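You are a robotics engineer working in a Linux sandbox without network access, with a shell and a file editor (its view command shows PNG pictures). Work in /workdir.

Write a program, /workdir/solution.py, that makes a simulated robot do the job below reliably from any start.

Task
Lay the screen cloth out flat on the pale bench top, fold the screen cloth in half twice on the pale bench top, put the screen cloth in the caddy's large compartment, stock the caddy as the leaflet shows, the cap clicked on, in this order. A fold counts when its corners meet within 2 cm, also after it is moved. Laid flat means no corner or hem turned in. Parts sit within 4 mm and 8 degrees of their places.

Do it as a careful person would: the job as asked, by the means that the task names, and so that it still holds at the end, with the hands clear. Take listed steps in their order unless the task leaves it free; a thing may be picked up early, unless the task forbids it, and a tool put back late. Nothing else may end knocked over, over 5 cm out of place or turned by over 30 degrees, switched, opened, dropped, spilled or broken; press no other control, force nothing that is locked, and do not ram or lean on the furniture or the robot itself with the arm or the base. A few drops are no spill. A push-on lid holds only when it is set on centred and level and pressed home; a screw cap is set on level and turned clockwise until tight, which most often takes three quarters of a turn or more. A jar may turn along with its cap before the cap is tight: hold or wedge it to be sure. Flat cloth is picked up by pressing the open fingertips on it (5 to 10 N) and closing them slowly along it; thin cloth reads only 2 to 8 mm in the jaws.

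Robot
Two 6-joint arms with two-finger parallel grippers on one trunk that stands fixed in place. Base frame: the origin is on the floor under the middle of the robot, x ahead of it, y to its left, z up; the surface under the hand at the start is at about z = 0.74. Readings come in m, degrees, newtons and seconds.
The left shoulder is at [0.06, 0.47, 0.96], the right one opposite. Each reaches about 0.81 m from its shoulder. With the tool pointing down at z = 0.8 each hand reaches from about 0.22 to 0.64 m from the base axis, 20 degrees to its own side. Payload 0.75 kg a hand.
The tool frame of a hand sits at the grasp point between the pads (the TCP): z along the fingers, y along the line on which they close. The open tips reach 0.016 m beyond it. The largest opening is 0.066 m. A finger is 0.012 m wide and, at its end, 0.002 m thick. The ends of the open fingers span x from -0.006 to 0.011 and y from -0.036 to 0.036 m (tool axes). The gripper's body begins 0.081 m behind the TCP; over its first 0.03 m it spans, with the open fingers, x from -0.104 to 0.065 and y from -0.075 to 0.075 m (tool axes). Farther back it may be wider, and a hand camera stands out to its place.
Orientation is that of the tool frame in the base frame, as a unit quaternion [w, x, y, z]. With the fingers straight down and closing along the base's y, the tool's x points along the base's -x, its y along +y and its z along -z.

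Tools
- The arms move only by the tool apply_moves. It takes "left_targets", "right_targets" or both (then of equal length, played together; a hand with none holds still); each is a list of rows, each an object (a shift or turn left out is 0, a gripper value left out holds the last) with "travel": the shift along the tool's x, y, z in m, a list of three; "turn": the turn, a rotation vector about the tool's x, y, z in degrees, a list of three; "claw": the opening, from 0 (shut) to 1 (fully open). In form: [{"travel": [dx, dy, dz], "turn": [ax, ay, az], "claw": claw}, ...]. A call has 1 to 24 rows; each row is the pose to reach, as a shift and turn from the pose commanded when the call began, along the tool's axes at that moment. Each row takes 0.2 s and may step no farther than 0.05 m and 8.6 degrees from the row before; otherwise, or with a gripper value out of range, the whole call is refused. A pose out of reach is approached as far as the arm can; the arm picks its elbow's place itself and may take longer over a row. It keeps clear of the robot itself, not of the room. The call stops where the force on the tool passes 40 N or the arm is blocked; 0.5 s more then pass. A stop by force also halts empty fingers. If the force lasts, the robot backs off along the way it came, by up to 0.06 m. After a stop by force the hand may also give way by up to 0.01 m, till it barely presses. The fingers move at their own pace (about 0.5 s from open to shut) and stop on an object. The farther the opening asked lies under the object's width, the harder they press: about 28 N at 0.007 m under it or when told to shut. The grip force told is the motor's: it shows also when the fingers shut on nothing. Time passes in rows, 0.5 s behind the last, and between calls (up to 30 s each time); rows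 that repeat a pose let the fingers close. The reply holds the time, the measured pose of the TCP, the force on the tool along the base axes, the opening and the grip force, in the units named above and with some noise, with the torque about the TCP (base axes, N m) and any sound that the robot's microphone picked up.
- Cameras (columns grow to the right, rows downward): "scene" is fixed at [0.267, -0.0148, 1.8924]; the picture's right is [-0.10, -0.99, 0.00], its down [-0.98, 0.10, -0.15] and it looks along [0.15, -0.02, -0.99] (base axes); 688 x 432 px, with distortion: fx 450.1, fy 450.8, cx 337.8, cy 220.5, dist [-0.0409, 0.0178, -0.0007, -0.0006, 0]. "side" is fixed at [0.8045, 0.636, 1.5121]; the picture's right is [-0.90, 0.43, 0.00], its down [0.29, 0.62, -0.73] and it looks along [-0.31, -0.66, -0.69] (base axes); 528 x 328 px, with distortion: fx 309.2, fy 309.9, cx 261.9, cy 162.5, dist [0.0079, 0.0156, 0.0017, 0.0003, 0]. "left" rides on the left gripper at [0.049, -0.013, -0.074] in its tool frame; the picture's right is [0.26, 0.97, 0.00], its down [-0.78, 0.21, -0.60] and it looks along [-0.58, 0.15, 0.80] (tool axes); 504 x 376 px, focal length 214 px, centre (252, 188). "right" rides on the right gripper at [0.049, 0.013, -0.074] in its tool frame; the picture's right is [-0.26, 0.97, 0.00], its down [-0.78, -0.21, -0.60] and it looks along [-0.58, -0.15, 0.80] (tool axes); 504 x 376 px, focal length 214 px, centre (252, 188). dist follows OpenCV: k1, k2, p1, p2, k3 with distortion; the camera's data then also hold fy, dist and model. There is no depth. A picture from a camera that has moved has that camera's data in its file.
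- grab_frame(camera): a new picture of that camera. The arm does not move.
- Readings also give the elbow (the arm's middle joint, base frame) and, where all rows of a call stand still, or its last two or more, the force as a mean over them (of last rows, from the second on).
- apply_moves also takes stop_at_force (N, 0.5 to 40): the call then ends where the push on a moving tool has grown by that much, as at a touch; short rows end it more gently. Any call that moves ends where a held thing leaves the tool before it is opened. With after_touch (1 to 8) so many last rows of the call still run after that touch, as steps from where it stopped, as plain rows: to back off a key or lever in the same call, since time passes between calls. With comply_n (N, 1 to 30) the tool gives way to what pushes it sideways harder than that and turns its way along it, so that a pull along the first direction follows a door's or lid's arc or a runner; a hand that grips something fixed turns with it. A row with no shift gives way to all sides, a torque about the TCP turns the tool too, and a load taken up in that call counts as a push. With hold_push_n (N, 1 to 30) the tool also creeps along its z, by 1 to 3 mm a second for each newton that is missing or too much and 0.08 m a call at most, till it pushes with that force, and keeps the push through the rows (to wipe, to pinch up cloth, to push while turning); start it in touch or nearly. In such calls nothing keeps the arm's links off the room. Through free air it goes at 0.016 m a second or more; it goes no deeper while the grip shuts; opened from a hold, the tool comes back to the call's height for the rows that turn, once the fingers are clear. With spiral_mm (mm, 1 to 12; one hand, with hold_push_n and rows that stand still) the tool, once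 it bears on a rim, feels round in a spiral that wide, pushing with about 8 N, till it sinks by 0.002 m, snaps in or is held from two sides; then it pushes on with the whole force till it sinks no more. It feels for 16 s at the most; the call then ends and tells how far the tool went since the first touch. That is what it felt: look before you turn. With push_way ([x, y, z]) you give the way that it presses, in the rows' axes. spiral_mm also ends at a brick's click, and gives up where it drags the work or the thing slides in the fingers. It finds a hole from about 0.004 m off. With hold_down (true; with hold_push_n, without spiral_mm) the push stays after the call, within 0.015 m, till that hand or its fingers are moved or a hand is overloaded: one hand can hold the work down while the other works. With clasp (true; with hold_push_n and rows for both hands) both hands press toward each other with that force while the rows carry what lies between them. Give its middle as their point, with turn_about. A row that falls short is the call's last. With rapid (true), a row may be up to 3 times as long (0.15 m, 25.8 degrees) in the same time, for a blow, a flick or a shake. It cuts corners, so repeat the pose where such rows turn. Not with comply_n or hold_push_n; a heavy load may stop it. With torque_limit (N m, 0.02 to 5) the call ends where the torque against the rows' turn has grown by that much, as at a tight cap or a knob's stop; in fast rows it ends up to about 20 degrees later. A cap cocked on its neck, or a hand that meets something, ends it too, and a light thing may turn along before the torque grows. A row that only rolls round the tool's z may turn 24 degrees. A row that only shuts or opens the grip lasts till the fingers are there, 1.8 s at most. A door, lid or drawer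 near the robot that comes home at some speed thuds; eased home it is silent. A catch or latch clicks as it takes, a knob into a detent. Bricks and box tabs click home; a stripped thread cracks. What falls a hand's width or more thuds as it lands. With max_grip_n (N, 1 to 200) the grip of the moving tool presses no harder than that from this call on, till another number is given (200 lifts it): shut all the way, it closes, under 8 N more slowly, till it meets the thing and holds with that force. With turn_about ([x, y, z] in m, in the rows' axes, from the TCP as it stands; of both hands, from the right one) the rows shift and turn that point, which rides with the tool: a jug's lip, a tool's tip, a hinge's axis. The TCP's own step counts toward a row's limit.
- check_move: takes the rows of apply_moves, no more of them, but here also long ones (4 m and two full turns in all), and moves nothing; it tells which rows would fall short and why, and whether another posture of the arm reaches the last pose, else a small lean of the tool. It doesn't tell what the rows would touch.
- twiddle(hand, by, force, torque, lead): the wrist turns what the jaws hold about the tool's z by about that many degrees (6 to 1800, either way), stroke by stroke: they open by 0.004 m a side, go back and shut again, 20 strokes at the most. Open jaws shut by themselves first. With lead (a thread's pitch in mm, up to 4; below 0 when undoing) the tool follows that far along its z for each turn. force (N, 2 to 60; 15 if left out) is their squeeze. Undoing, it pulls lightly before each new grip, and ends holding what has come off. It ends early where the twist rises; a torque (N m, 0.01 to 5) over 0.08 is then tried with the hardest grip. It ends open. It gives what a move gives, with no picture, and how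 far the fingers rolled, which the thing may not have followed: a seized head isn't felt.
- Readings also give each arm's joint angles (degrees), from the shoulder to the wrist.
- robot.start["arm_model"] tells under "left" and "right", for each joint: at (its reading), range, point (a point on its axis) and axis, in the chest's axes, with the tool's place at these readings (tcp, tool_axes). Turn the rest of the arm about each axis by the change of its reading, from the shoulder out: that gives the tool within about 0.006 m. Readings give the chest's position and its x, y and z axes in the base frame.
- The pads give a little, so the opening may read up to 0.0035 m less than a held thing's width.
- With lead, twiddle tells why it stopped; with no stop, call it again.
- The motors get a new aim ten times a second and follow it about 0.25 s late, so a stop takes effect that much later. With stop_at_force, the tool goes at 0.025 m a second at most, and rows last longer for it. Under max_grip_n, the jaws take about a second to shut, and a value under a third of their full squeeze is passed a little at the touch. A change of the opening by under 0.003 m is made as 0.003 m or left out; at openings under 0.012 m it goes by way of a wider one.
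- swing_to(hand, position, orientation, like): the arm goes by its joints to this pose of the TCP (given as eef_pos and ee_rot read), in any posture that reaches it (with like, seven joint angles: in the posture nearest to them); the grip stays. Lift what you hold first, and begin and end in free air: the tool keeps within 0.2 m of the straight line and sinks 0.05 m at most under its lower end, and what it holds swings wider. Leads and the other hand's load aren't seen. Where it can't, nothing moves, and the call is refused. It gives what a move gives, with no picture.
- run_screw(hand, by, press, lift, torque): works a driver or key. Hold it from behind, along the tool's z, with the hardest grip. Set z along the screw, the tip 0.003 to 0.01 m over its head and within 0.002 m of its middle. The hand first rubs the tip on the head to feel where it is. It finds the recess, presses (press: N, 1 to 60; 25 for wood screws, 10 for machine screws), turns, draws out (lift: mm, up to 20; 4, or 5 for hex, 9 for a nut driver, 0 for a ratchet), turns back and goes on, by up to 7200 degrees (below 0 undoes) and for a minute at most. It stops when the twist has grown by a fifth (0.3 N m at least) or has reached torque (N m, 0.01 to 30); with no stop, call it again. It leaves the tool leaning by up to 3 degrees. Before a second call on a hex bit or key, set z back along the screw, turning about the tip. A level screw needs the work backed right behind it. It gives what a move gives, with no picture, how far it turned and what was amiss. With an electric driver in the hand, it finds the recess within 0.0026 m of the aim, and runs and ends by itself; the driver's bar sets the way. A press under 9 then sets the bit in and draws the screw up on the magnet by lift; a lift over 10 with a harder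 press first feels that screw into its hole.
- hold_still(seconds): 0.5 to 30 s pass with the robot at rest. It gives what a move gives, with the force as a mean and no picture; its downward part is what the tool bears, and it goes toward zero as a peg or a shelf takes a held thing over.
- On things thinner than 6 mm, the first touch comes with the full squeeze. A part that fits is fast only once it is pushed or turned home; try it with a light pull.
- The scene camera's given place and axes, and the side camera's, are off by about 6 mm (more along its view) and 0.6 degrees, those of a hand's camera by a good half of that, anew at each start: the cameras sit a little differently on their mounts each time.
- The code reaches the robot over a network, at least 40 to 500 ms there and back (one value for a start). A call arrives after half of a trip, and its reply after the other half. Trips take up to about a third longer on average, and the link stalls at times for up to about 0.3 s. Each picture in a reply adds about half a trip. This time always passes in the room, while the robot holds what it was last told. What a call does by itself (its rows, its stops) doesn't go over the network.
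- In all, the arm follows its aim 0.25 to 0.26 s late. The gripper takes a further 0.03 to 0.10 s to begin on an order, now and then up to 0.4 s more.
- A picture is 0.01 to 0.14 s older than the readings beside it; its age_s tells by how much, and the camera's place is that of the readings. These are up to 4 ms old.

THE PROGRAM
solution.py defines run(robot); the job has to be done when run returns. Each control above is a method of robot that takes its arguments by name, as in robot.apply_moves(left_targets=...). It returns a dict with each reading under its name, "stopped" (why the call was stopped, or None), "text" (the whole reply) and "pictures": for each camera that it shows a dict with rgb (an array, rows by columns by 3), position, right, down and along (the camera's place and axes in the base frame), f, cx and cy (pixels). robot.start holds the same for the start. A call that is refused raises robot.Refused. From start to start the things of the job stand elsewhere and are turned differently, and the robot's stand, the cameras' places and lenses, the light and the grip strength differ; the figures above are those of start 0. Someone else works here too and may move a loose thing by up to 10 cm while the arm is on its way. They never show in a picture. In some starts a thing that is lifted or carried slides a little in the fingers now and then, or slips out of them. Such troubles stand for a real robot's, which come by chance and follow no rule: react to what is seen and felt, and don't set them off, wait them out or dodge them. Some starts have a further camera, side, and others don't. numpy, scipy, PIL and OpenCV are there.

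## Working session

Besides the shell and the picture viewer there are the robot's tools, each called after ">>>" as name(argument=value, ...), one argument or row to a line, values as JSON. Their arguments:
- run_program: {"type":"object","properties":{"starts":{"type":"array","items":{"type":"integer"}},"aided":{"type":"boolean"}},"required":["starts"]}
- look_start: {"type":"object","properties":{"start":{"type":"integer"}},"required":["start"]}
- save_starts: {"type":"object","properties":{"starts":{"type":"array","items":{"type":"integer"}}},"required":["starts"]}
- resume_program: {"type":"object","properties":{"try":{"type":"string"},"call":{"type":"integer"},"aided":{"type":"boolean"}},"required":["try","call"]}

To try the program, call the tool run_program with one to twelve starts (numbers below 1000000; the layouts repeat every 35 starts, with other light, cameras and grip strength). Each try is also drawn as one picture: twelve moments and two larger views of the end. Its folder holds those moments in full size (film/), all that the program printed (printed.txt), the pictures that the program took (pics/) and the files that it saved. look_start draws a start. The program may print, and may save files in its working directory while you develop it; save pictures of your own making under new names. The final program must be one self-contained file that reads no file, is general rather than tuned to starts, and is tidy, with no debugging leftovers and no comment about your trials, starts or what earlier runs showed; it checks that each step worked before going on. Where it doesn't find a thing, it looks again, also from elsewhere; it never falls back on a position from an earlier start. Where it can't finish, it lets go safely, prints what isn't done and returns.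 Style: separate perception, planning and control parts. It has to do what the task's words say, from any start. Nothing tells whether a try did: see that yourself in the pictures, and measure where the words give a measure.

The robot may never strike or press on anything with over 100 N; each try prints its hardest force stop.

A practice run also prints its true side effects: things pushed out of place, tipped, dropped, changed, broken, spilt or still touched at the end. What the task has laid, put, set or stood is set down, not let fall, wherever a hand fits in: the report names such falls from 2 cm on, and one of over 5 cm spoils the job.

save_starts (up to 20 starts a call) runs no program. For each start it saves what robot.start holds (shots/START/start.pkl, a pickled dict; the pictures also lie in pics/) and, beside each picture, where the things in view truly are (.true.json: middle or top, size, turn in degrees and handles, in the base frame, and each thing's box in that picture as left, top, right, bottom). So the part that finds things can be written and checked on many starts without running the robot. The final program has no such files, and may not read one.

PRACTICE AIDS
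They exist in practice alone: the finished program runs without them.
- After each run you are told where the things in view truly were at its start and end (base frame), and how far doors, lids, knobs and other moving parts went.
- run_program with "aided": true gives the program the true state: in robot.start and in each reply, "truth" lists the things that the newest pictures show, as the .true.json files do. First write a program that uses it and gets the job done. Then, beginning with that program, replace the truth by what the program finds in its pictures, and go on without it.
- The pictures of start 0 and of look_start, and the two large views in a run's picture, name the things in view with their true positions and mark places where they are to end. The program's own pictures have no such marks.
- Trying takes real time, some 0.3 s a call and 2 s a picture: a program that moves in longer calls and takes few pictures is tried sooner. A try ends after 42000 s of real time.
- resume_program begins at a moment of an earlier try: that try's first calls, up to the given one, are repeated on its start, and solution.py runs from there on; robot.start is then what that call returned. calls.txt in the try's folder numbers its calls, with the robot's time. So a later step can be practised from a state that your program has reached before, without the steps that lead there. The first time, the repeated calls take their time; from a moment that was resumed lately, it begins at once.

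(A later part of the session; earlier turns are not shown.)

```bash
cd /workdir/src; cat 63_cloth_jobs.py; cat 33_plan_cloth.py
```

```text
# ======================================================================================
# The job: the cloth
# ======================================================================================

FLAT_RISE, FOLDED_RISE = 0.009, 0.0135        # how far a corner may stand above the bench
PATIENCE = 13000                              # seconds after which the cloth is not spread out again


def hang_up(rig, bench, grips):
    """Lift the cloth by two pinches and pull it taut. Give the bar's key, the hands' twists and the ways to lay it down:
    it has to trail on the side of the hands on which it lay, or else the hem between them would be turned in."""
    paths, key = raising_bar(rig.errors, bench, grips)
    start, twists = bar_between(grips)
    beyond = (bench.cloth.middle - start[:2]) @ direction(start[3] + 90)
    pinch(rig, grips)
    follow(rig, paths)
    key = stretch(rig, key, twists)
    clog('hang')  #D
    return key, twists, TOWARDS if key[4] < 0.33 and beyond > 0 else AWAY


def needed(plan):
    if plan is None:
        raise Mishap("the hands have no way to do that with the cloth")
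    return plan


def stretch_and_lay(rig, bench, grips):
    """Hang the cloth up by two tips and lay it down; give the places where it was let go."""
    key, twists, ways = hang_up(rig, bench, grips)
    hang = 0.26 if abs(key[4] - HEM_GAP) < 0.03 else 0.21 if key[4] > 0.33 else 0.29
    follow(rig, needed(plan_bar_lay(rig.errors, bench, key, twists, Trail(paying_out(hang), sheet_shape(key[4], hang), ways)))[0])
    log('DID shallow', 'towards' if ways is TOWARDS else 'away', 'gap %.0f' % (1000 * key[4]))  #D
    return release(rig, SIDES)


def lay_smoothly(rig, bench, grips, last_held, turn_over):
    """Hang the cloth up by two pinches well inside a hem, and lay it down so that the flap beyond them falls outwards;
    or lay it down the other way, on its face."""
    hidden = np.clip(CLOTH_SIDE * (1 - bench.cloth.share), 0, 0.05)
    held_before = (cdist([grip.place for grip in grips.values()], last_held) < 0.09).any(1).all()
    flap, hang = DEEP_INSET - DEEP_OPENING / 2 + (0.6 if held_before else 0.15) * hidden, CLOTH_SIDE - DEEP_INSET - DEEP_OPENING / 2
    key, twists, ways = hang_up(rig, bench, grips)
    if turn_over:
        trail = Trail(paying_out(hang), sheet_shape(key[4], hang), AWAY if ways is TOWARDS else TOWARDS)
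    else:
        steps = np.subtract(paying_out(hang, flap + 0.017) + [(0, flap + 0.008)], [0.7 * flap, 0])
        trail = Trail([*steps, (0, 0.008)], sheet_shape(key[4], hang + 0.01, flap + 0.05), ways)
    follow(rig, needed(plan_bar_lay(rig.errors, bench, key, twists, trail))[0])
    log('DID', 'Flip' if turn_over else 'deep', 'towards' if ways is TOWARDS else 'away', 'gap %.0f flap %.0f' % (1000 * key[4], 1000 * flap))  #D
    return release(rig, SIDES)


def hang_and_lay(rig, grips, paths):
    pinch(rig, grips)
    follow(rig, paths)
    log('DID strip')  #D
    return release(rig, list(grips))


def pull_out_pleats(rig, bench):
    """Pull the cloth taut along its slack lines. A line that does not give ends in a hem that is turned in."""
    in_vain = []
    for _ in range(6):
        before = bench.cloth
        if before.share < 0.55 or not (pull := plan_pull(rig.errors, bench, in_vain)):
            return
        draw_along(rig, *pull[1:])
        log('DID pull', mm(pull[0]))  #D
        look_at_cloth(rig, bench)
        along = unit(pull[0][1] - pull[0][0])
        if bench.cloth.spread(along) < before.spread(along) + 0.0006:
            in_vain.append(pull[0])


def peek(rig, bench, corner):
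    """See how a corner lies, from close by."""
    if not (plan := plan_peek(rig.errors, bench, corner)):
        log('NO PEEK')  #D
        return Curl()
    side, yaw, above, below = plan
    rig.fetch(side, above, FULL_OPENING)
    rig.move(side, below)
    view = rig.look(side)
    rise_hook(rig, bench, view, corner, yaw, see_curl((bench.scene, view), corner, yaw))  #D
    rig.move(side, above)
    return see_curl((bench.scene, view), corner, yaw)


def stroke_corner(rig, bench, corner, strokes, gently=False):
    if plan := plan_stroke(rig.errors, bench, corner, STROKE_INSETS[strokes], 0.019 if gently else 0.012):
        stroke(rig, *plan)
        log('DID k', mm(corner), plan[0], round(plan[1].yaw), plan[1].tilt, strokes, gently)  #D
        look_at_cloth(rig, bench)
    return bool(plan)


def stroke_corners(rig, bench):
    """Stroke the corners that stand up or lie turned over. One that is tucked under would only be made worse."""
    for way in bench.cloth.full_corners() - bench.cloth.middle:
        for strokes in range(len(STROKE_INSETS)):
            corner, lack = bench.cloth.corner_towards(way)
            if bench.cloth.share < 0.93 or lack > 0.03:
                break
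            curl = peek(rig, bench, corner)
            stands = curl.rise > FLAT_RISE + 0.0015 * strokes and (curl.shaded or curl.pointed and lack < 0.0085)
            turned = curl.shaded and lack > 0.004 + 0.0015 * strokes
            if not (stands or turned) or not stroke_corner(rig, bench, corner, strokes, max(curl.rise, lack) < 0.014 and not strokes):
                break


def smooth(rig, bench):
    """Mend what can be mended without lifting the cloth."""
    pull_out_pleats(rig, bench)
    slide_clear(rig, bench)
    stroke_corners(rig, bench)


def slide_clear(rig, bench):
    """Draw a cloth that is all but flat off the bench's edge and off the things beside it."""
    for _ in range(2):
        if bench.cloth.share > 0.9 and not lies_clear(bench, 0.002) and (slide := plan_slide(rig.errors, bench)):
            draw_along(rig, *slide[1:])
            log('DID slide')  #D
            look_at_cloth(rig, bench)


def lies_clear(bench, margin=-0.002):
    return room_at(bench, bench.cloth.points).min() > margin


def look_at_cloth(rig, bench):
    """See how the cloth lies. If it is not on the bench it may cling to a hand: open each over the bench and look again."""
    clear_room(rig, bench)
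    for side in SIDES:
        if bench.cloth is None:
            rig.fetch(side, over_work_area(rig.arms[side].errors, bench, SAFE_Z + 0.15), rig.arms[side].opening)
            rig.move(side, over_work_area(rig.arms[side].errors, bench, BENCH_Z + 0.07))
            rig.grip({side: FULL_OPENING})
            clear_room(rig, bench)
    if bench.cloth is None:
        raise Trouble("the cloth cannot be found")
    csnap(bench.scene, bench, 'f%d' % next(SNAPS))  #D


def recover(rig, bench):
    put_down_anyhow(rig, bench)
    look_at_cloth(rig, bench)


@dataclass
class Progress:
    """How the spreading has gone of late."""
    last_held: np.ndarray       # places on the cloth that are not to be taken next
    mishaps: int = 0            # in a row; after four of them one hand tries it alone for a while
    stalls: int = 0             # lays in a row after which the cloth was still doubled
    near_misses: int = 0        # lays in a row after which it was all but flat
    leeway: float = 0.0         # for its corners; it grows when they alone keep falling short

    def note_lay(self, held, cloth):
        self.last_held, self.mishaps = held, 0
        self.stalls = self.stalls + 1 if cloth.share < 0.55 else 0
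        self.near_misses = self.near_misses % 2 + (cloth.share > 0.92 and not lies_flat(cloth, self.leeway))
        if lies_flat(cloth, TUCK) and not lies_flat(cloth, self.leeway):
            self.near_misses, self.leeway = 2, min(self.leeway + CURL / 4, CURL)

    def note_mishap(self, arms):
        self.mishaps = self.mishaps % 6 + 1
        if self.mishaps > 1:
            self.last_held = np.vstack([self.last_held, *(arm.pose.tip[:2] for arm in [arm for arm in arms if arm.misses] or arms)])


def closed_corners(bench):
    """The corners of a folded cloth's outline that are not corners of the cloth itself."""
    if bench.fold_faces is None:
        return np.zeros((0, 2))
    corners, quartered = bench.cloth.points[bench.cloth.corners()], bench.cloth.share < 0.33
    openness = corners @ direction(heading(bench.fold_faces) + (135 if quartered else 180))
    return corners[np.argsort(openness)[:3 if quartered else 2]]


def spread_once(rig, bench, progress):
    """Lift the cloth and lay it down again, in the best way that it offers; give the places where it was let go.
    If it is all but flat and stays so, a corner is tucked under: then it is turned over, so that the corner can be stroked out."""
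    held, tries, turn_over = progress.last_held, progress.mishaps, progress.near_misses == 2
    if tries < 4 and bench.cloth.share > 0.55 and (grips := plan_deep_hold(rig.errors, bench, held, tries)):
        held = lay_smoothly(rig, bench, grips, held, turn_over)
        look_at_cloth(rig, bench)
        if not turn_over:
            smooth(rig, bench)
        return held
    if tries < 4 and (grips := plan_two_hands(rig.errors, bench, held, 0.007 * (max(progress.stalls - 2, 0) % 4) + 0.005 * tries)):
        held = stretch_and_lay(rig, bench, grips)
    elif plan := plan_one_hand(rig.errors, bench, held, tries):
        held = hang_and_lay(rig, *plan)
    elif bench.berth < 0.15:
        bench.berth += 0.06
    else:
        raise Trouble("no hand can get at the cloth")
    look_at_cloth(rig, bench)
    if lies_flat(bench.cloth, TUCK) or bench.cloth.share > 0.88 and bench.cloth.depth(bench.cloth.frame()).min() > -0.011:
        smooth(rig, bench)
    return held


def lay_flat(rig, bench):
    """Work on the cloth till it lies flat where the hands can fold it."""
    progress = Progress(closed_corners(bench))
    if bench.cloth.share > 0.8:
        smooth(rig, bench)
    while rig.reply["t"] < PATIENCE:
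        try:
            if lies_flat(bench.cloth, progress.leeway) and lies_clear(bench) and plan_first_fold(rig.errors, bench):
                return
            progress.note_lay(spread_once(rig, bench, progress), bench.cloth)
        except Mishap as mishap:
            log('MISHAP', mishap)  #D
            progress.note_mishap(rig.arms.values())
            recover(rig, bench)
    raise Trouble("the work on the cloth takes too long")


# ======================================================================================
# Planning: spreading the cloth
# ======================================================================================

DEEP_INSET, DEEP_OPENING = 0.052, 0.045       # of pinches that leave the hem beyond them flat
STROKE_INSETS = (0.006, 0.009, 0.003, 0.006)  # how far inside a corner's tip the finger comes down, stroke by stroke
HEM_GAP = CLOTH_SIDE - 0.024      # between two pinches at the ends of a hem
TOWARDS = {180 + turn: (turn / 25) ** 2 for turn in range(-40, 41, 10)}
AWAY = {turn: (turn / 25) ** 2 for turn in range(-40, 41, 10)}


def tip_spot(cloth, tip, ridge, slack, inset):
    return Spot(cloth.points[tip] - inset * cloth.outward(tip), ridge, slack)


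def hem_spots(cloth, tips, deeper):
    """Spots by two tips. At a square corner the pinch lies close to the side, clear of the hem between them."""
    ends = cloth.points[list(tips)]
    full = np.array([cloth.full_corner(tip) for tip in tips])
    ends = np.where(length(full - ends)[:, None] < 0.009, (full + ends) / 2, ends)
    along = unit(ends[1] - ends[0])
    inward = np.array([-along[1], along[0]]) * np.sign(np.cross(np.r_[along, 0], np.r_[cloth.middle - ends[0], 0])[2])
    spots = []
    for tip, end, way in zip(tips, ends, (along, -along)):
        spot = tip_spot(cloth, tip, heading(along), 75, 0.027 + deeper)
        square = end + (0.013 + deeper / 3) * way + (0.023 + deeper) * inward
        spots.append(replace(spot, place=square) if cloth.depth(square)[0] > 0.009 else spot)
    return spots


def tip_doubt(cloth, tip):
    """What speaks against a tip of the outline being one of the cloth's corners."""
    near, far = cloth.angles(0.018)[tip], cloth.angles(0.045)[tip]
    return (max(near - 105, 0) / 18) ** 2 + (max(far - 100, 0) / 22) ** 2


def tip_pairs(cloth, last_held):
    """Pairs of tips with what speaks against them: the ends of a hem are best, opposite corners next."""
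    pairs = []
    for tips in itertools.combinations(cloth.tips()[:8], 2):
        ends = cloth.points[list(tips)]
        span = length(ends[1] - ends[0])
        hem = ((span - 0.287) / (0.022 if span > 0.287 else 0.04)) ** 2 + min((cloth.bulge(*tips) / 0.025) ** 2, 2.5)
        diagonal = 3.5 + ((span - 0.4) / 0.07) ** 2 + 10 * (cloth.share > 0.62)
        held = (cdist(ends, last_held) < 0.06).any(1).sum()
        pairs.append((min(hem, diagonal) + sum(tip_doubt(cloth, tip) for tip in tips) + (0, 0.5, 8)[held], tips))
    return sorted(pairs, key=lambda pair: pair[0])


def plan_two_hands(errors, bench, last_held, deeper):
    """The best two pinches for stretching the cloth; or None. Deeper inside a corner they take its upper layer only."""
    cloth, solids = bench.cloth, bench.solids()
    best = (7.0 if cloth.share < 0.35 else 10.0 if cloth.share < 0.62 else 14.0, None)
    for cost, tips in tip_pairs(cloth, last_held):
        for order in (tips, tips[::-1]) if cost < best[0] else ():
            for grips in itertools.islice(pinch_pairs(errors, hem_spots(cloth, order, deeper), solids), 6):
                total = cost + 0.3 * sum(grip.cost for grip in grips.values())
                if total < best[0] and paths_clear(raising_bar(errors, bench, grips)[0], solids):
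                    best = total, grips
    log('pairs', [(round(float(c), 1), mm(cloth.points[t[0]]), mm(cloth.points[t[1]])) for c, t in tip_pairs(cloth, last_held)[:3]], 'best %.1f' % best[0])  #D
    return best[1]


def raising_bar(errors, bench, grips):
    """Paths that lift the cloth by two pinches and bring it before the robot, and the bar's key there."""
    key, twists = bar_between(grips, 0.035)
    top = np.array([bench.corner[0] / 2 + 0.31, bench.work_area().middle[1] / 2 + 0.05, BENCH_Z + 0.34, -90, key[4]])
    halfway = np.r_[0.6 * key[:2] + 0.2 * (bench.cloth.middle + top[:2]), BENCH_Z + 0.2, key[3:]]
    return bar_paths(errors, [key, halfway, top], twists), top


def plan_bar_lay(errors, bench, key, twists, trail, tilts=(0, 0)):
    """Paths that take a cloth that hangs from two hands down to the bench, and their heading; None if there are none."""
    best = np.inf, None
    for cost, end, way in trail.sites(bench, SIDES, key[4])[:30]:
        keys = trail.keys(end, way, wrap(way, 180) - 90, key[4])
        over = np.r_[keys[0, :2], max(keys[0, 2], min(key[2], keys[0, 2] + 0.03)), keys[0, 3:]]
        last = bar_paths(errors, keys[[-1, -1]], twists, tilts) if cost < best[0] else None
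        cost += sum((path[-1].axes[2, 1] / 0.08) ** 2 for path in last.values()) if last else np.inf
        if cost < best[0] and paths_clear(paths := bar_paths(errors, [key, over, *keys], twists, tilts), bench.solids()):
            best = cost, (paths, way)
            log('site', mm(end), way, 'cost %.1f' % cost)  #D
    return best[1]


def whole_hems(cloth, last_held):
    """The ends of the stretches of outline that look like whole hems, with what speaks against each; best first."""
    if cloth.share > 0.7:
        frame = cloth.frame()
        hems = [(frame[[k - 1, k]], 0.0) for k in range(4)]
    else:
        hems = [(cloth.points[list(tips)], 1 + sum(tip_doubt(cloth, tip) for tip in tips))
                for tips in itertools.combinations(cloth.tips()[:8], 2)]
    rated = []
    for ends, doubt in hems:
        doubt += ((length(ends[1] - ends[0]) - 0.29) / 0.015) ** 2 + ((np.minimum(cloth.depth(ends), 0) / 0.02) ** 2).sum()
        doubt += (abs(cloth.depth(np.linspace(*ends, 9)[2:-2])).max() / 0.012) ** 2
        rated.append((doubt + 3.0 * (cdist(ends, last_held) < 0.09).any(1).all(), ends))
    return sorted(rated, key=lambda hem: hem[0])


def deep_spots(cloth, ends, tries):
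    """Spots by the two sides, so far inside a hem that a flap of cloth is left beyond the fingers."""
    along = unit(ends[1] - ends[0])
    inward = unit(cloth.middle - ends[0] - along * (along @ (cloth.middle - ends[0])))
    spots = []
    for end, way in zip(ends, (along, -along)):
        places = end + (DEEP_INSET + 0.003 * tries) * inward + np.arange(-0.02, 0.06, 0.002)[:, None] * way
        inside = np.min([cloth.depth(places + off * inward) for off in (-0.02, 0, 0.02)], axis=0) > 0.015 + 0.004 * tries
        spots += [Spot(place, heading(along), 15, DEEP_OPENING) for place in places[inside][:1]]
    return spots


def plan_deep_hold(errors, bench, last_held, tries):
    """Pinches well inside a hem that lies out whole; or None."""
    best, solids = (5.0, None), bench.solids()
    for doubt, ends in whole_hems(bench.cloth, last_held):
        spots = deep_spots(bench.cloth, ends, tries) if doubt < best[0] else []
        for order in (spots, spots[::-1]) if len(spots) == 2 else ():
            for grips in itertools.islice(pinch_pairs(errors, order, solids), 6):
                cost = doubt + 0.5 * sum(grip.cost for grip in grips.values())
                if cost < best[0] and paths_clear(raising_bar(errors, bench, grips)[0], solids):
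                    best = cost, grips
    log('hems', [(round(float(c), 1), mm(e.mean(0))) for c, e in whole_hems(bench.cloth, last_held)[:4]], 'best %.1f' % best[0])  #D
    return best[1]


def presses_at(errors, bench, rim, inward, shift):
    """The ways for shut fingers to press on the cloth just inside a point of its rim and shift it, best first."""
    places = rim + np.arange(0.02, 0.1, 0.004)[:, None] * inward
    found, solids = [], bench.solids()
    for place in places[bench.cloth.depth(places) > 0.017][:7:3]:
        for turn in (0, -40, 40, -80, 80) if len(found) < 3 else ():
            yaw = heading(place - SHOULDER[errors.side][:2]) + turn
            tilt = max(level_tilt(errors.side, at_height(at, BENCH_Z - 0.005), yaw) for at in (place, place + shift))
            options = (Pinch(place, yaw, tilt + more, 0.0, ((tilt + more) / 30) ** 2 + (length(place - rim) / 0.04) ** 2 + (turn / 200) ** 2)
                       for more in (0, 15, -15))
            found += itertools.islice((press for press in options if press.possible(errors, solids)
                                       and replace(press, place=place + shift).possible(errors, solids)), 1)
    return sorted(found, key=lambda press: press.cost)


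def plan_draw(errors, bench, options):
    """The best of some options (cost, two points of the rim, the ways in from them, their shifts): its points,
    and the hands' presses and shifts; or None."""
    best = np.inf, None
    for (cost, *ends), order in itertools.product(sorted(options, key=lambda option: option[0]), (1, -1)):
        ways = [presses_at(errors[side], bench, *end) if cost < best[0] else [] for side, *end in zip(SIDES[::order], *ends)]
        for pair in itertools.product(*ways):
            total, presses = cost + pair[0].cost + pair[1].cost, dict(zip(SIDES[::order], pair))
            if total < best[0] and both_fit(errors, presses):
                best = total, (ends[0], presses, dict(zip(SIDES[::order], ends[2])))
    return best[1]


def slack_lines(cloth):
    """Lines across the cloth that are too short, each with its lack. A pull along the weave cannot do harm,
    but a diagonal must not be drawn longer than the weave allows, or it rises in a ridge."""
    frame, weave = cloth.frame(), cloth.weave()
    spans = length(weave[:, :, 1] - weave[:, :, 0])
    diagonal = length(np.minimum(spans.max(1), CLOTH_SIDE - 0.002))
    lines = [(ends, CLOTH_SIDE - span) for ends, span in zip(weave.reshape(-1, 2, 2), spans.flat) if span < CLOTH_SIDE - 0.009]
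    return lines + [(ends, min(lack, 0.06)) for ends in (frame[::2], frame[1::2]) if (lack := diagonal - length(ends[1] - ends[0])) > 0.006]


def plan_pull(errors, bench, in_vain):
    """How to pull the cloth taut along a slack line, unless such a line has been pulled in vain; or None."""
    options = []
    for (ends, lack), share in itertools.product(slack_lines(bench.cloth), (0.5, 0.3, 0.7, 0.1, 0.9)):
        inward = unit(ends[::-1] - ends)
        shifts = -inward * (lack * np.array([[share], [1 - share]]) + 0.01)
        cramped = ((np.maximum(0.02 - room_at(bench, ends + shifts), 0) / 0.015) ** 2).sum()
        if all(abs(inward[0] @ unit(other[1] - other[0])) < 0.9 for other in in_vain):
            options.append((cramped + abs(share - 0.5) - lack / 0.008, ends, inward, shifts))
    log('slack', [(mm(e.mean(0)), round(float(heading(e[1] - e[0]))), round(1000 * l)) for e, l in slack_lines(bench.cloth)])  #D
    return plan_draw(errors, bench, options)


def plan_fold_pull(errors, bench):
    """How to pull the doubled cloth taut along its fold; None if it is taut or there is no way."""
    ways = heading(bench.fold_faces) + np.array([-45, 45])
    ends = np.array([bench.cloth.corner_towards(direction(way))[0] for way in ways])
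    lack = CLOTH_SIDE - length(ends[1] - ends[0])
    return plan_draw(errors, bench, [(0, ends, -direction(ways).T, unit(ends - ends[::-1]) * (lack / 2 + 0.008))] if lack > 0.008 else [])


def pinning(grip, pin, outward, opening, lift):
    """The pose in which one fingertip is on the cloth at pin, and the other so far outwards and so high above it."""
    dip = np.degrees(np.arcsin(lift / opening))
    return replace(grip, place=pin + opening / 2 * outward).dipping(heading(-outward), dip).above(lift / 2)


def plan_stroke(errors, bench, corner, inset, arch):
    """How to take the curl out of a corner. One finger pins the cloth; the other sweeps out over the corner, comes down
    just inside its tip, and bends it into so narrow an arch and back. Give the hand, its first grip, its poses and openings; or None."""
    outward, solids = unit(corner - bench.cloth.middle), bench.solids()
    width = np.clip(0.004 - 2 * bench.cloth.depth(corner)[0], 0.034, 0.058)
    pin, options = corner - (width + inset) * outward, []
    openings = np.r_[0.006 + (width - 0.006) * eased(9), [width] * 4, np.interp(range(1, 12), (0, 5, 6, 11), (width, arch, arch, width))]
    lifts = np.r_[np.minimum(0.2 * openings[:9], 0.0065), np.linspace(0.005, 0, 3), [0] * 12]
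    for side in SIDES:
        for grip in pinches(errors[side], Spot(pin + width / 2 * outward, heading(outward) + 90, 30, width), solids):
            start = replace(grip, place=pin + 0.003 * outward, opening=0.006).dipping(heading(-outward), 11.5)
            if start.possible(errors[side], solids):
                options.append((side, start, [pinning(grip, pin, outward, *row) for row in zip(openings, lifts)], openings))
    return min(options, key=lambda option: option[1].cost, default=None)


def plan_peek(errors, bench, corner):
    """How to bring a hand's camera low over the cloth, looking out across a corner: the hand, its heading,
    and its poses above and below; or None."""
    options = []
    for turn, side, height in itertools.product((0, -15, 15), SIDES, (0.065, 0.095)):
        yaw = heading(corner - bench.cloth.middle) + turn
        poses = hand_path(errors[side], [[*(corner - 0.085 * direction(yaw)), z, yaw, 32] for z in (SAFE_Z, BENCH_Z + height)])
        if poses and clearance(hand_balls(poses[1], FULL_OPENING), bench.solids()) > 0.005:
            twist = wrap(yaw - heading(corner - SHOULDER[side][:2]))
            cost = abs(slant(poses[1].point(CAMERA_PLACE[side]), corner, yaw) - 1.5) + abs(poses[1].axes[2, 1]) + abs(turn) / 50 + abs(twist) / 400
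            options += [(cost, (side, yaw, *poses))] if cost < 1.2 else []
    return min(options, key=lambda option: option[0], default=(0, None))[1]


def plan_slide(errors, bench):
    """How to draw a flat cloth by its leading hem to where it has more room; or None."""
    frame, options = bench.cloth.frame(), []
    room = lambda shift: min(room_at(bench, bench.cloth.points + shift).min(), 0.015)
    for k, turn, way in itertools.product(range(4), (-45, 0, 45), (0.015, 0.03, 0.045)):
        corners = frame[[k - 1, k]]
        ahead = direction(heading(corners.mean(0) - bench.cloth.middle) + turn)
        if room(way * ahead) > room(0) + 0.005:
            options.append(((0.015 - room(way * ahead)) / 0.002 + abs(turn) / 45 + way / 0.03,
                            corners, unit(bench.cloth.middle - corners), np.array([(way + 0.008) * ahead] * 2)))
    return plan_draw(errors, bench, options)


def sheet_shape(gap, hang, ahead=0.035):
    """The outline of a cloth that trails behind a bar: a triangle behind a long bar, else a rectangle."""
    half = gap / 2 + 0.012
    back = 0.03 if gap > 0.33 else half
    return [(ahead, half), (-hang, back), (-hang, -back), (ahead, -half)]


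def on_floor(bench, spot):
    """The spot, raised if it lies in the caddy or on the tray."""
    return replace(spot, floor=BENCH_Z + 2 * LINING * (bench.floor_at(spot.place) > BENCH_Z))


def inner_spots(bench):
    """Spots well inside a cloth whose tips no hand can get at."""
    cloth = bench.cloth
    places = np.vstack([cloth.middle, (cloth.middle + cloth.points[::len(cloth.points) // 6]) / 2])
    return [on_floor(bench, Spot(place, 0, 90, 0.045)) for place in places[(cloth.depth(places) > 0.015) & (bench.floor_at(places) > 0)]]


def plan_one_hand(errors, bench, last_held, tries):
    """A pinch at a tip, and a path that lets the cloth hang from it and lays it out as a strip; or None."""
    cloth, solids, options = bench.cloth, bench.solids(), []
    tips = cloth.tips(widest=170)
    for tip, side in itertools.product(tips[:8], SIDES):
        spot = on_floor(bench, tip_spot(cloth, tip, heading(cloth.outward(tip)), 60, 0.025 + 0.006 * min(tries, 3)))
        held_before = (length(last_held - spot.place) < 0.04).sum()
        merit = length(cloth.points[tip] - cloth.middle) / 0.05 - tip_doubt(cloth, tip) - 3 * held_before
        options += [(0.3 * grip.cost - merit, side, grip) for grip in pinches(errors[side], spot, solids)[:3]]
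    for spot, side in itertools.product(inner_spots(bench) if not options else (), SIDES):
        options += [(grip.cost, side, grip) for grip in pinches(errors[side], spot, solids)[:1]]
    hang = 0.385
    for _, side, grip in sorted(options, key=lambda option: option[0]):
        trail = Trail(paying_out(hang, 0.012), [(0.02, 0), (-0.25, 0.07), (-hang, 0), (-0.25, -0.07)],
                      {-MIRROR[side] * way: ((way - 70) / 25) ** 2 for way in range(30, 101, 10)})
        for _, end, way in trail.sites(bench, [side])[:12]:
            top = at_height(cloth.middle, BENCH_Z + hang + 0.13)
            yaw = heading(end - SHOULDER[side][:2]) if abs(wrap(grip.yaw - heading(top - SHOULDER[side]))) < 100 else grip.yaw
            keys = trail.keys(end, way, yaw, 0)
            rising = [grip.key(0.035), grip.key(0.09), [*(grip.place + top[:2]) / 2, BENCH_Z + 0.2, grip.yaw, 0], [*top, yaw, 0],
                      [*(keys[0, :2] + top[:2]) / 2, top[2] - 0.02, yaw, 0]]
            paths = {side: hand_path(errors[side], filled_in([*rising, *keys]))}
            if paths_clear(paths, solids):
                log('strip', side, mm(grip.place), round(grip.yaw), grip.tilt, mm(end), way)  #D
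                return {side: grip}, paths
    return None
```

```bash
cd /workdir/src; cat 22_cloth_view.py; cat 30_plan_base.py
```

```text
# ======================================================================================
# Perception: the cloth's outline
# ======================================================================================

CLOTH_SIDE = 0.294
CLOTH_Z = BENCH_Z + 0.002
CURL, TUCK = 0.004, 0.02          # the leeway for a corner that curls, and for one that is turned in
SHADOW = 0.3                      # the logarithm of how much darker the cloth is under a corner that is turned over


def yellowness(view):
    """How much less blue than the bench top each warm pixel is: 0 on the wood, up to 0.6 on the cloth."""
    if "yellow" not in view.cache:
        tint = tints(view)
        warm = (tint[..., 0] > -0.16) & (tint[..., 0] < 0.24) & (tint[..., 2] > -1.3)
        view.cache["yellow"] = (1 - np.exp(-tint[..., 1])) * warm
    return view.cache["yellow"]


def cloth_mask(view, grid, z=CLOTH_Z):
    """The cloth on a map. Its sheen makes some folds pale, so the border is set by the yellow next to it."""
    yellow = remap(yellowness(view), grid.pixels(view, z))
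    pixel = (view.pose.place[2] - z) / view.focal[0] / grid.cell
    rough = yellow > 0.13
    mask = shrink(rough, 2.2 * pixel) | (rough & (yellow > 0.5 * cv2.dilate(yellow, disc(2.5 * pixel))))
    return grow(shrink(mask, 0.002 / grid.cell), 0.002 / grid.cell), yellow


def polygon_area(points):
    x, y = points.T
    return 0.5 * float(x @ np.roll(y, -1) - y @ np.roll(x, -1))


def resampled(ring, step):
    """Evenly spaced points along a closed line."""
    ring = np.vstack([ring, ring[:1]])
    way = np.r_[0, np.cumsum(length(np.diff(ring, axis=0)))]
    marks = np.linspace(0, way[-1], max(int(way[-1] / step), 8), endpoint=False)
    return np.stack([np.interp(marks, way, ring[:, k]) for k in range(2)], -1)


def crossing(*lines):
    """Where the straight lines through two sets of points meet."""
    normals = np.array([np.linalg.svd(points - points.mean(0))[2][1] for points in lines])
    return np.linalg.lstsq(normals, [normal @ points.mean(0) for normal, points in zip(normals, lines)], rcond=None)[0]


class Outline:
    """The cloth's outline on the bench, anticlockwise."""
    STEP = 0.002

    def __init__(self, points):
        self.points = resampled(points if polygon_area(points) > 0 else points[::-1], self.STEP)
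        self.area = polygon_area(self.points)
        self.share = self.area / CLOTH_SIDE ** 2
        moments = cv2.moments(self.points.astype(np.float32) * 1000)
        self.middle = np.array([moments["m10"], moments["m01"]]) / moments["m00"] / 1000

    def along(self, index, way):
        """The point so far along the outline from the point with that index."""
        return self.points[(index + int(round(way / self.STEP))) % len(self.points)]

    def depth(self, points):
        """How far inside the outline each point lies; negative outside."""
        ring = (self.points * 1000).astype(np.float32)
        return np.array([cv2.pointPolygonTest(ring, (float(x), float(y)), True)
                         for x, y in np.atleast_2d(points)[:, :2] * 1000]) / 1000

    def angles(self, span):
        """The inner angle at each point, between the points span before and behind it."""
        index = np.arange(len(self.points))
        back, ahead = self.along(index, -span) - self.points, self.along(index, span) - self.points
        return np.degrees(np.arctan2(ahead[:, 0] * back[:, 1] - ahead[:, 1] * back[:, 0], (back * ahead).sum(1))) % 360

    def tips(self, span=0.03, widest=135):
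        """The indices of the outline's sharp points, sharpest first."""
        angles, reach = self.angles(span), int(span / self.STEP)
        around_each = np.min([np.roll(angles, shift) for shift in range(-reach, reach + 1)], axis=0)
        return sorted(np.flatnonzero((angles <= around_each) & (angles < widest)), key=lambda i: angles[i])

    def outward(self, index, span=0.03):
        """The direction in which the outline points at a tip, or faces on an edge."""
        chord = unit(self.points[index] - self.along(index, -span)) + unit(self.along(index, span) - self.points[index])
        return unit([chord[1], -chord[0]])

    def bulge(self, first, second):
        """How far the outline strays from the straight line between two of its points, on the straighter side."""
        low, high = sorted((first, second))
        along = unit(self.points[high] - self.points[low])
        off = abs((self.points - self.points[low]) @ [-along[1], along[0]])
        return float(min(off[low:high + 1].max(), np.r_[off[high:], off[:low + 1]].max()))

    def corners(self):
        """The indices of the four points that lie farthest into the corners of the smallest box round the outline."""
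        angle = cv2.minAreaRect(self.points.astype(np.float32) * 1000)[2]
        return [int((self.points @ direction(angle + 45 + 90 * k)).argmax()) for k in range(4)]

    def box(self):
        """The width and the length of the smallest box round the outline."""
        return np.sort(cv2.minAreaRect(self.points.astype(np.float32) * 1000)[1]) / 1000

    def spread(self, way):
        """How widely the outline is spread in a direction."""
        return float(np.std(self.points @ way))

    def stretch(self, index, first, last):
        """The points from so far to so far along the outline from the point with that index."""
        return self.points[(index + np.arange(int(first / self.STEP), int(last / self.STEP) + 1)) % len(self.points)]

    def full_corner(self, index, near=0.035, far=0.09):
        """Where the straight stretches of outline before and behind a corner would meet."""
        return crossing(self.stretch(index, -far, -near), self.stretch(index, near, far))

    def frame(self):
        """The corners of the four straight lines through the middles of the sides."""
        corners, count = self.corners(), len(self.points)
        spans = [(after - index) % count * self.STEP for index, after in zip(corners, np.roll(corners, -1))]
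        sides = [self.stretch(index, 0.17 * span, 0.83 * span) for index, span in zip(corners, spans)]
        return np.array([crossing(sides[k - 1], sides[k]) for k in range(4)])

    def weave(self):
        """The ends of five lines from side to side, in each of the two directions of the weave."""
        frame, lines = self.frame(), []
        for a, b, c, d in (frame, np.roll(frame, 1, 0)):
            for ends in np.linspace([a, d], [b, c], 11)[1::2]:
                lines.append(ends + self.depth(ends)[:, None] * unit(ends - ends[::-1]))
        return np.reshape(lines, (2, 5, 2, 2))

    def side_facing(self, way):
        """The middle of the side that faces a direction, and the way in from there."""
        frame = self.frame()
        sides = [((frame[k] + frame[k - 1]) / 2, direction(heading(frame[k] - frame[k - 1]) + 90)) for k in range(4)]
        return min(sides, key=lambda side: side[1] @ way)

    def full_corners(self):
        return np.array([self.full_corner(index) for index in self.corners()])

    def corner_towards(self, way):
        """The corner that lies farthest in a direction, and by how much the cloth falls short of it."""
        corner = max(self.full_corners(), key=lambda corner: corner @ way)
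        return corner, -self.depth(corner)[0]

    def sides(self):
        """The lengths of the sides between those corners, and how far the outline strays from each."""
        corners = self.corners()
        pairs = list(zip(corners, corners[1:] + corners[:1]))
        return np.array([(length(self.points[a] - self.points[b]), self.bulge(a, b)) for a, b in pairs]).T


def lies_flat(cloth, leeway=0.0):
    """Whether the outline is that of the whole square, with all its hems out and its corners short by the leeway at most."""
    corners = cloth.full_corners()
    return (cloth.share > 0.93 and length(corners - np.roll(corners, 1, 0)).min() > CLOTH_SIDE - 0.017
            and cloth.depth(corners).min() > -0.0085 - leeway and cloth.sides()[1].max() < 0.012 + leeway)


def lies_folded(cloth, folds, leeway=0.0):
    """Whether the outline is that of the square folded in half so often; a layer that is out of line widens or skews it."""
    size, corners = np.array([CLOTH_SIDE / 2, CLOTH_SIDE / folds]), cloth.full_corners()
    sides = np.sort(length(corners - np.roll(corners, 1, 0))) - np.repeat(size, 2)
    diagonal = length(corners[:2] - corners[2:]).max() - length(size)
    most = (0.009, 0.0085)[folds - 1] + leeway
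    return (-0.014 - leeway < sides.min() and sides.max() < most and -0.004 - leeway < diagonal < most - 0.0005
            and cloth.depth(corners).min() > -most - 0.0025 and abs(cloth.share * 2 ** folds - 1) < 0.076 / folds + 8 * leeway)


def see_cloth(view, floor_at, z=CLOTH_Z):
    """The outline of the largest yellow patch on the bench, or None."""
    grid = Grid(np.array([0.1, -0.75]), np.array([0.9, 0.65]), 0.001)
    mask, yellow = cloth_mask(view, grid, z)
    patches = [patch for patch in blobs(mask, smallest=6000)
               if np.percentile(yellow[patch], 90) > 0.25 and (floor_at(grid.xy[patch]) > 0).mean() > 0.6]
    if not patches:
        return None
    ring = max(cv2.findContours(patches[0].astype(np.uint8), cv2.RETR_EXTERNAL, cv2.CHAIN_APPROX_NONE)[0], key=len)
    return Outline(grid.place(ring[:, 0, ::-1].astype(float)))


def slant(camera, place, way):
    """How far a camera's line of sight to a place on the cloth runs towards a heading for each metre that it falls."""
    return (place - camera[:2]) @ direction(way) / (camera[2] - CLOTH_Z)


@dataclass
class Curl:
    """How a corner of the cloth lies. One that is tucked under is neither pointed nor shaded."""
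    rise: float = 0.0           # above the bench
    pointed: bool = False       # it stands up with its tip
    shaded: bool = False        # its tip leans back over the cloth
    dimness: float = 0.0        # of its very tip, which is darker the steeper it stands

    @property
    def top_rise(self):
        """The rise of the top one of several corners. If it is steep it is drawn in, and those below hide that from above."""
        return self.rise + 0.03 * max(self.dimness, 0)


def see_curl(views, corner, way):
    """The more aslant of two views shows a corner that stands up as jutting out farther towards a heading."""
    along, across = np.mgrid[-0.04:0.05:0.0005, -0.036:0.036:0.001]
    places = at_height(corner + np.dstack([along, across]) @ rot_z(way)[:2, :2].T, CLOTH_Z)
    cloths = [blobs((sample(yellowness(view), view.project(places)) > 0.15) | (along < -0.035))[0] for view in views]
    edges = np.where(cloths, along, along[0]).max(1)
    juts = edges.max(1)
    slants = [slant(view.pose.place, corner + jut * direction(way), way) for view, jut in zip(views, juts)]
    beside = edges[1].take(edges[1].argmax() + np.array([-16, 16]), mode="clip")
    light = sample(tints(views[1])[..., 2], views[1].project(places))
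    near = light[shrink(cloths[1], 1.5) & (np.hypot(along, across) < 0.042)]
    tip = light[cloths[1] & (np.hypot(along - juts[1], across - across[0, edges[1].argmax()]) < 0.005)]
    return Curl(0.003 + (juts[1] - juts[0]) / (slants[1] - slants[0]), beside.max() < juts[1] - 0.011,
                np.median(near) - near.min() > SHADOW, np.median(near) - tip.mean())


# ======================================================================================
# Planning: reach, room and ways through free air
# ======================================================================================

JOINT_LIMITS = np.array([[-165, 165], [-98, 67.5], [20, 170], [-120, 120], [12, 120], [-168, 168]])
SAFE_Z = BENCH_Z + 0.16           # empty fingertips at this height pass over all that stands near


def reach_left(errors, pose):
    """How many degrees the tightest joint has to spare at a pose; negative out of reach."""
    joints = errors.motor_angles(pose)
    return float(min((joints - JOINT_LIMITS[:, 0]).min(), (JOINT_LIMITS[:, 1] - joints).min()))


def ball_box(low, high, radius):
    """Balls (x, y, z, radius) that fill a box."""
    ticks = [np.linspace(a + radius, b - radius, int(np.ceil((b - a) / radius / 1.3))) for a, b in zip(low, high)]
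    return np.array([[*centre, radius * 1.1] for centre in itertools.product(*ticks)])


HAND_BALLS = np.vstack([ball_box([-0.042, -0.075, -0.125], [0.042, 0.075, -0.081], 0.02),
                        ball_box([-0.04, -0.04, -0.2], [0.04, 0.04, -0.125], 0.035),
                        ball_box([-0.116, -0.026, -0.145], [-0.04, 0.026, -0.085], 0.025),
                        ball_box([0.03, -0.03, -0.11], [0.068, 0.03, -0.066], 0.018), [[0, 0, -HAND, 0.042]]])


def hand_balls(pose, opening):
    """The hand as balls (x, y, z, radius) in the base frame. The fingers taper towards their tips."""
    rise = np.array([0.002, 0.008, 0.015, 0.024, 0.035, 0.048, 0.063, 0.08])
    radius = 0.002 + 0.19 * rise
    fingers = [np.c_[TIP[0] + edge * 0.004 + 0 * rise, sign * (opening / 2 + radius), TIP[2] - rise, radius]
               for sign in (-1, 1) for edge in (-1, 1)]
    balls = np.vstack([*fingers, HAND_BALLS])
    return np.c_[pose.point(balls[:, :3]), balls[:, 3]]


def arm_balls(side, pose, opening=FULL_OPENING):
    joints, wrist = inverse(side, pose), pose.place - HAND * pose.axes[:, 2]
    elbow = SHOULDER[side] + rot_z(MIRROR[side] * joints[0]) @ rot_y(joints[1]) @ UPPER_ARM
    return np.vstack([hand_balls(pose, opening), np.c_[np.linspace(wrist, elbow, 7), np.full(7, 0.042)]])


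def arms_apart(poses):
    left, right = (arm_balls(side, poses[side]) for side in SIDES)
    return float((cdist(left[:, :3], right[:, :3]) - left[:, 3:] - right[:, 3]).min())


def clearance(balls, solids):
    """The least distance between the balls and the solids, as far as it is under 0.03."""
    low, high = (balls[:, :3] - balls[:, 3:]).min(0), (balls[:, :3] + balls[:, 3:]).max(0)
    middle, extent = (low + high)[:2] / 2, length(high[:2] - low[:2]) / 2
    near = [solid for solid in solids if solid.top > low[2] - 0.03
            and np.hypot(*(solid.middle[:2] - middle)) < extent + np.hypot(*solid.half) + solid.radius + 0.03]
    return min([float((solid.distance(balls[:, :3]) - balls[:, 3]).min()) for solid in near], default=0.03)


def polar_pose(side, azimuth, reach, z, lean=0.0, twist=0.0):
    """A pose at an azimuth (towards the robot's middle) and a reach from the shoulder."""
    yaw = MIRROR[side] * azimuth
    return Pose(at_height(SHOULDER[side][:2] + reach * direction(yaw), z),
                hand_axes(yaw, lean) @ rot_z(-MIRROR[side] * twist))


def stowed(side):
    """Over the robot's own base, where the hand hides nothing of the bench."""
    return polar_pose(side, 88, 0.24, 1.04)


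def paths_apart(paths):
    """The least distance between the arms as they follow their paths row by row."""
    count = max(len(path) for path in paths.values())
    return min(arms_apart({side: path[min(row, len(path) - 1)] for side, path in paths.items()}) for row in range(count))


def transit(starts, goals, speed):
    """Paths that take the hands to their goals, one waiting for the other where they would meet."""
    paths = {side: around(side, starts[side], goals[side], speed) if side in goals else [starts[side]] for side in SIDES}
    options = [paths] + [{**paths, side: [starts[side]] * wait + paths[side]} for wait in (4, 8, 16, 32) for side in goals]
    for option in options:
        if paths_apart(option) > np.clip(arms_apart(starts) - 0.002, 0.004, 0.015):
            return {side: option[side] for side in goals}
    return None


def ways_home(starts, speed):
    """Each hand with its path to where it is stowed; first the one that passes the other with more room."""
    ways = [(side, around(side, starts[side], stowed(side), speed)) for side in SIDES]
    return sorted(ways, key=lambda way: -paths_apart({**{side: [starts[side]] for side in SIDES}, way[0]: way[1]}))
```

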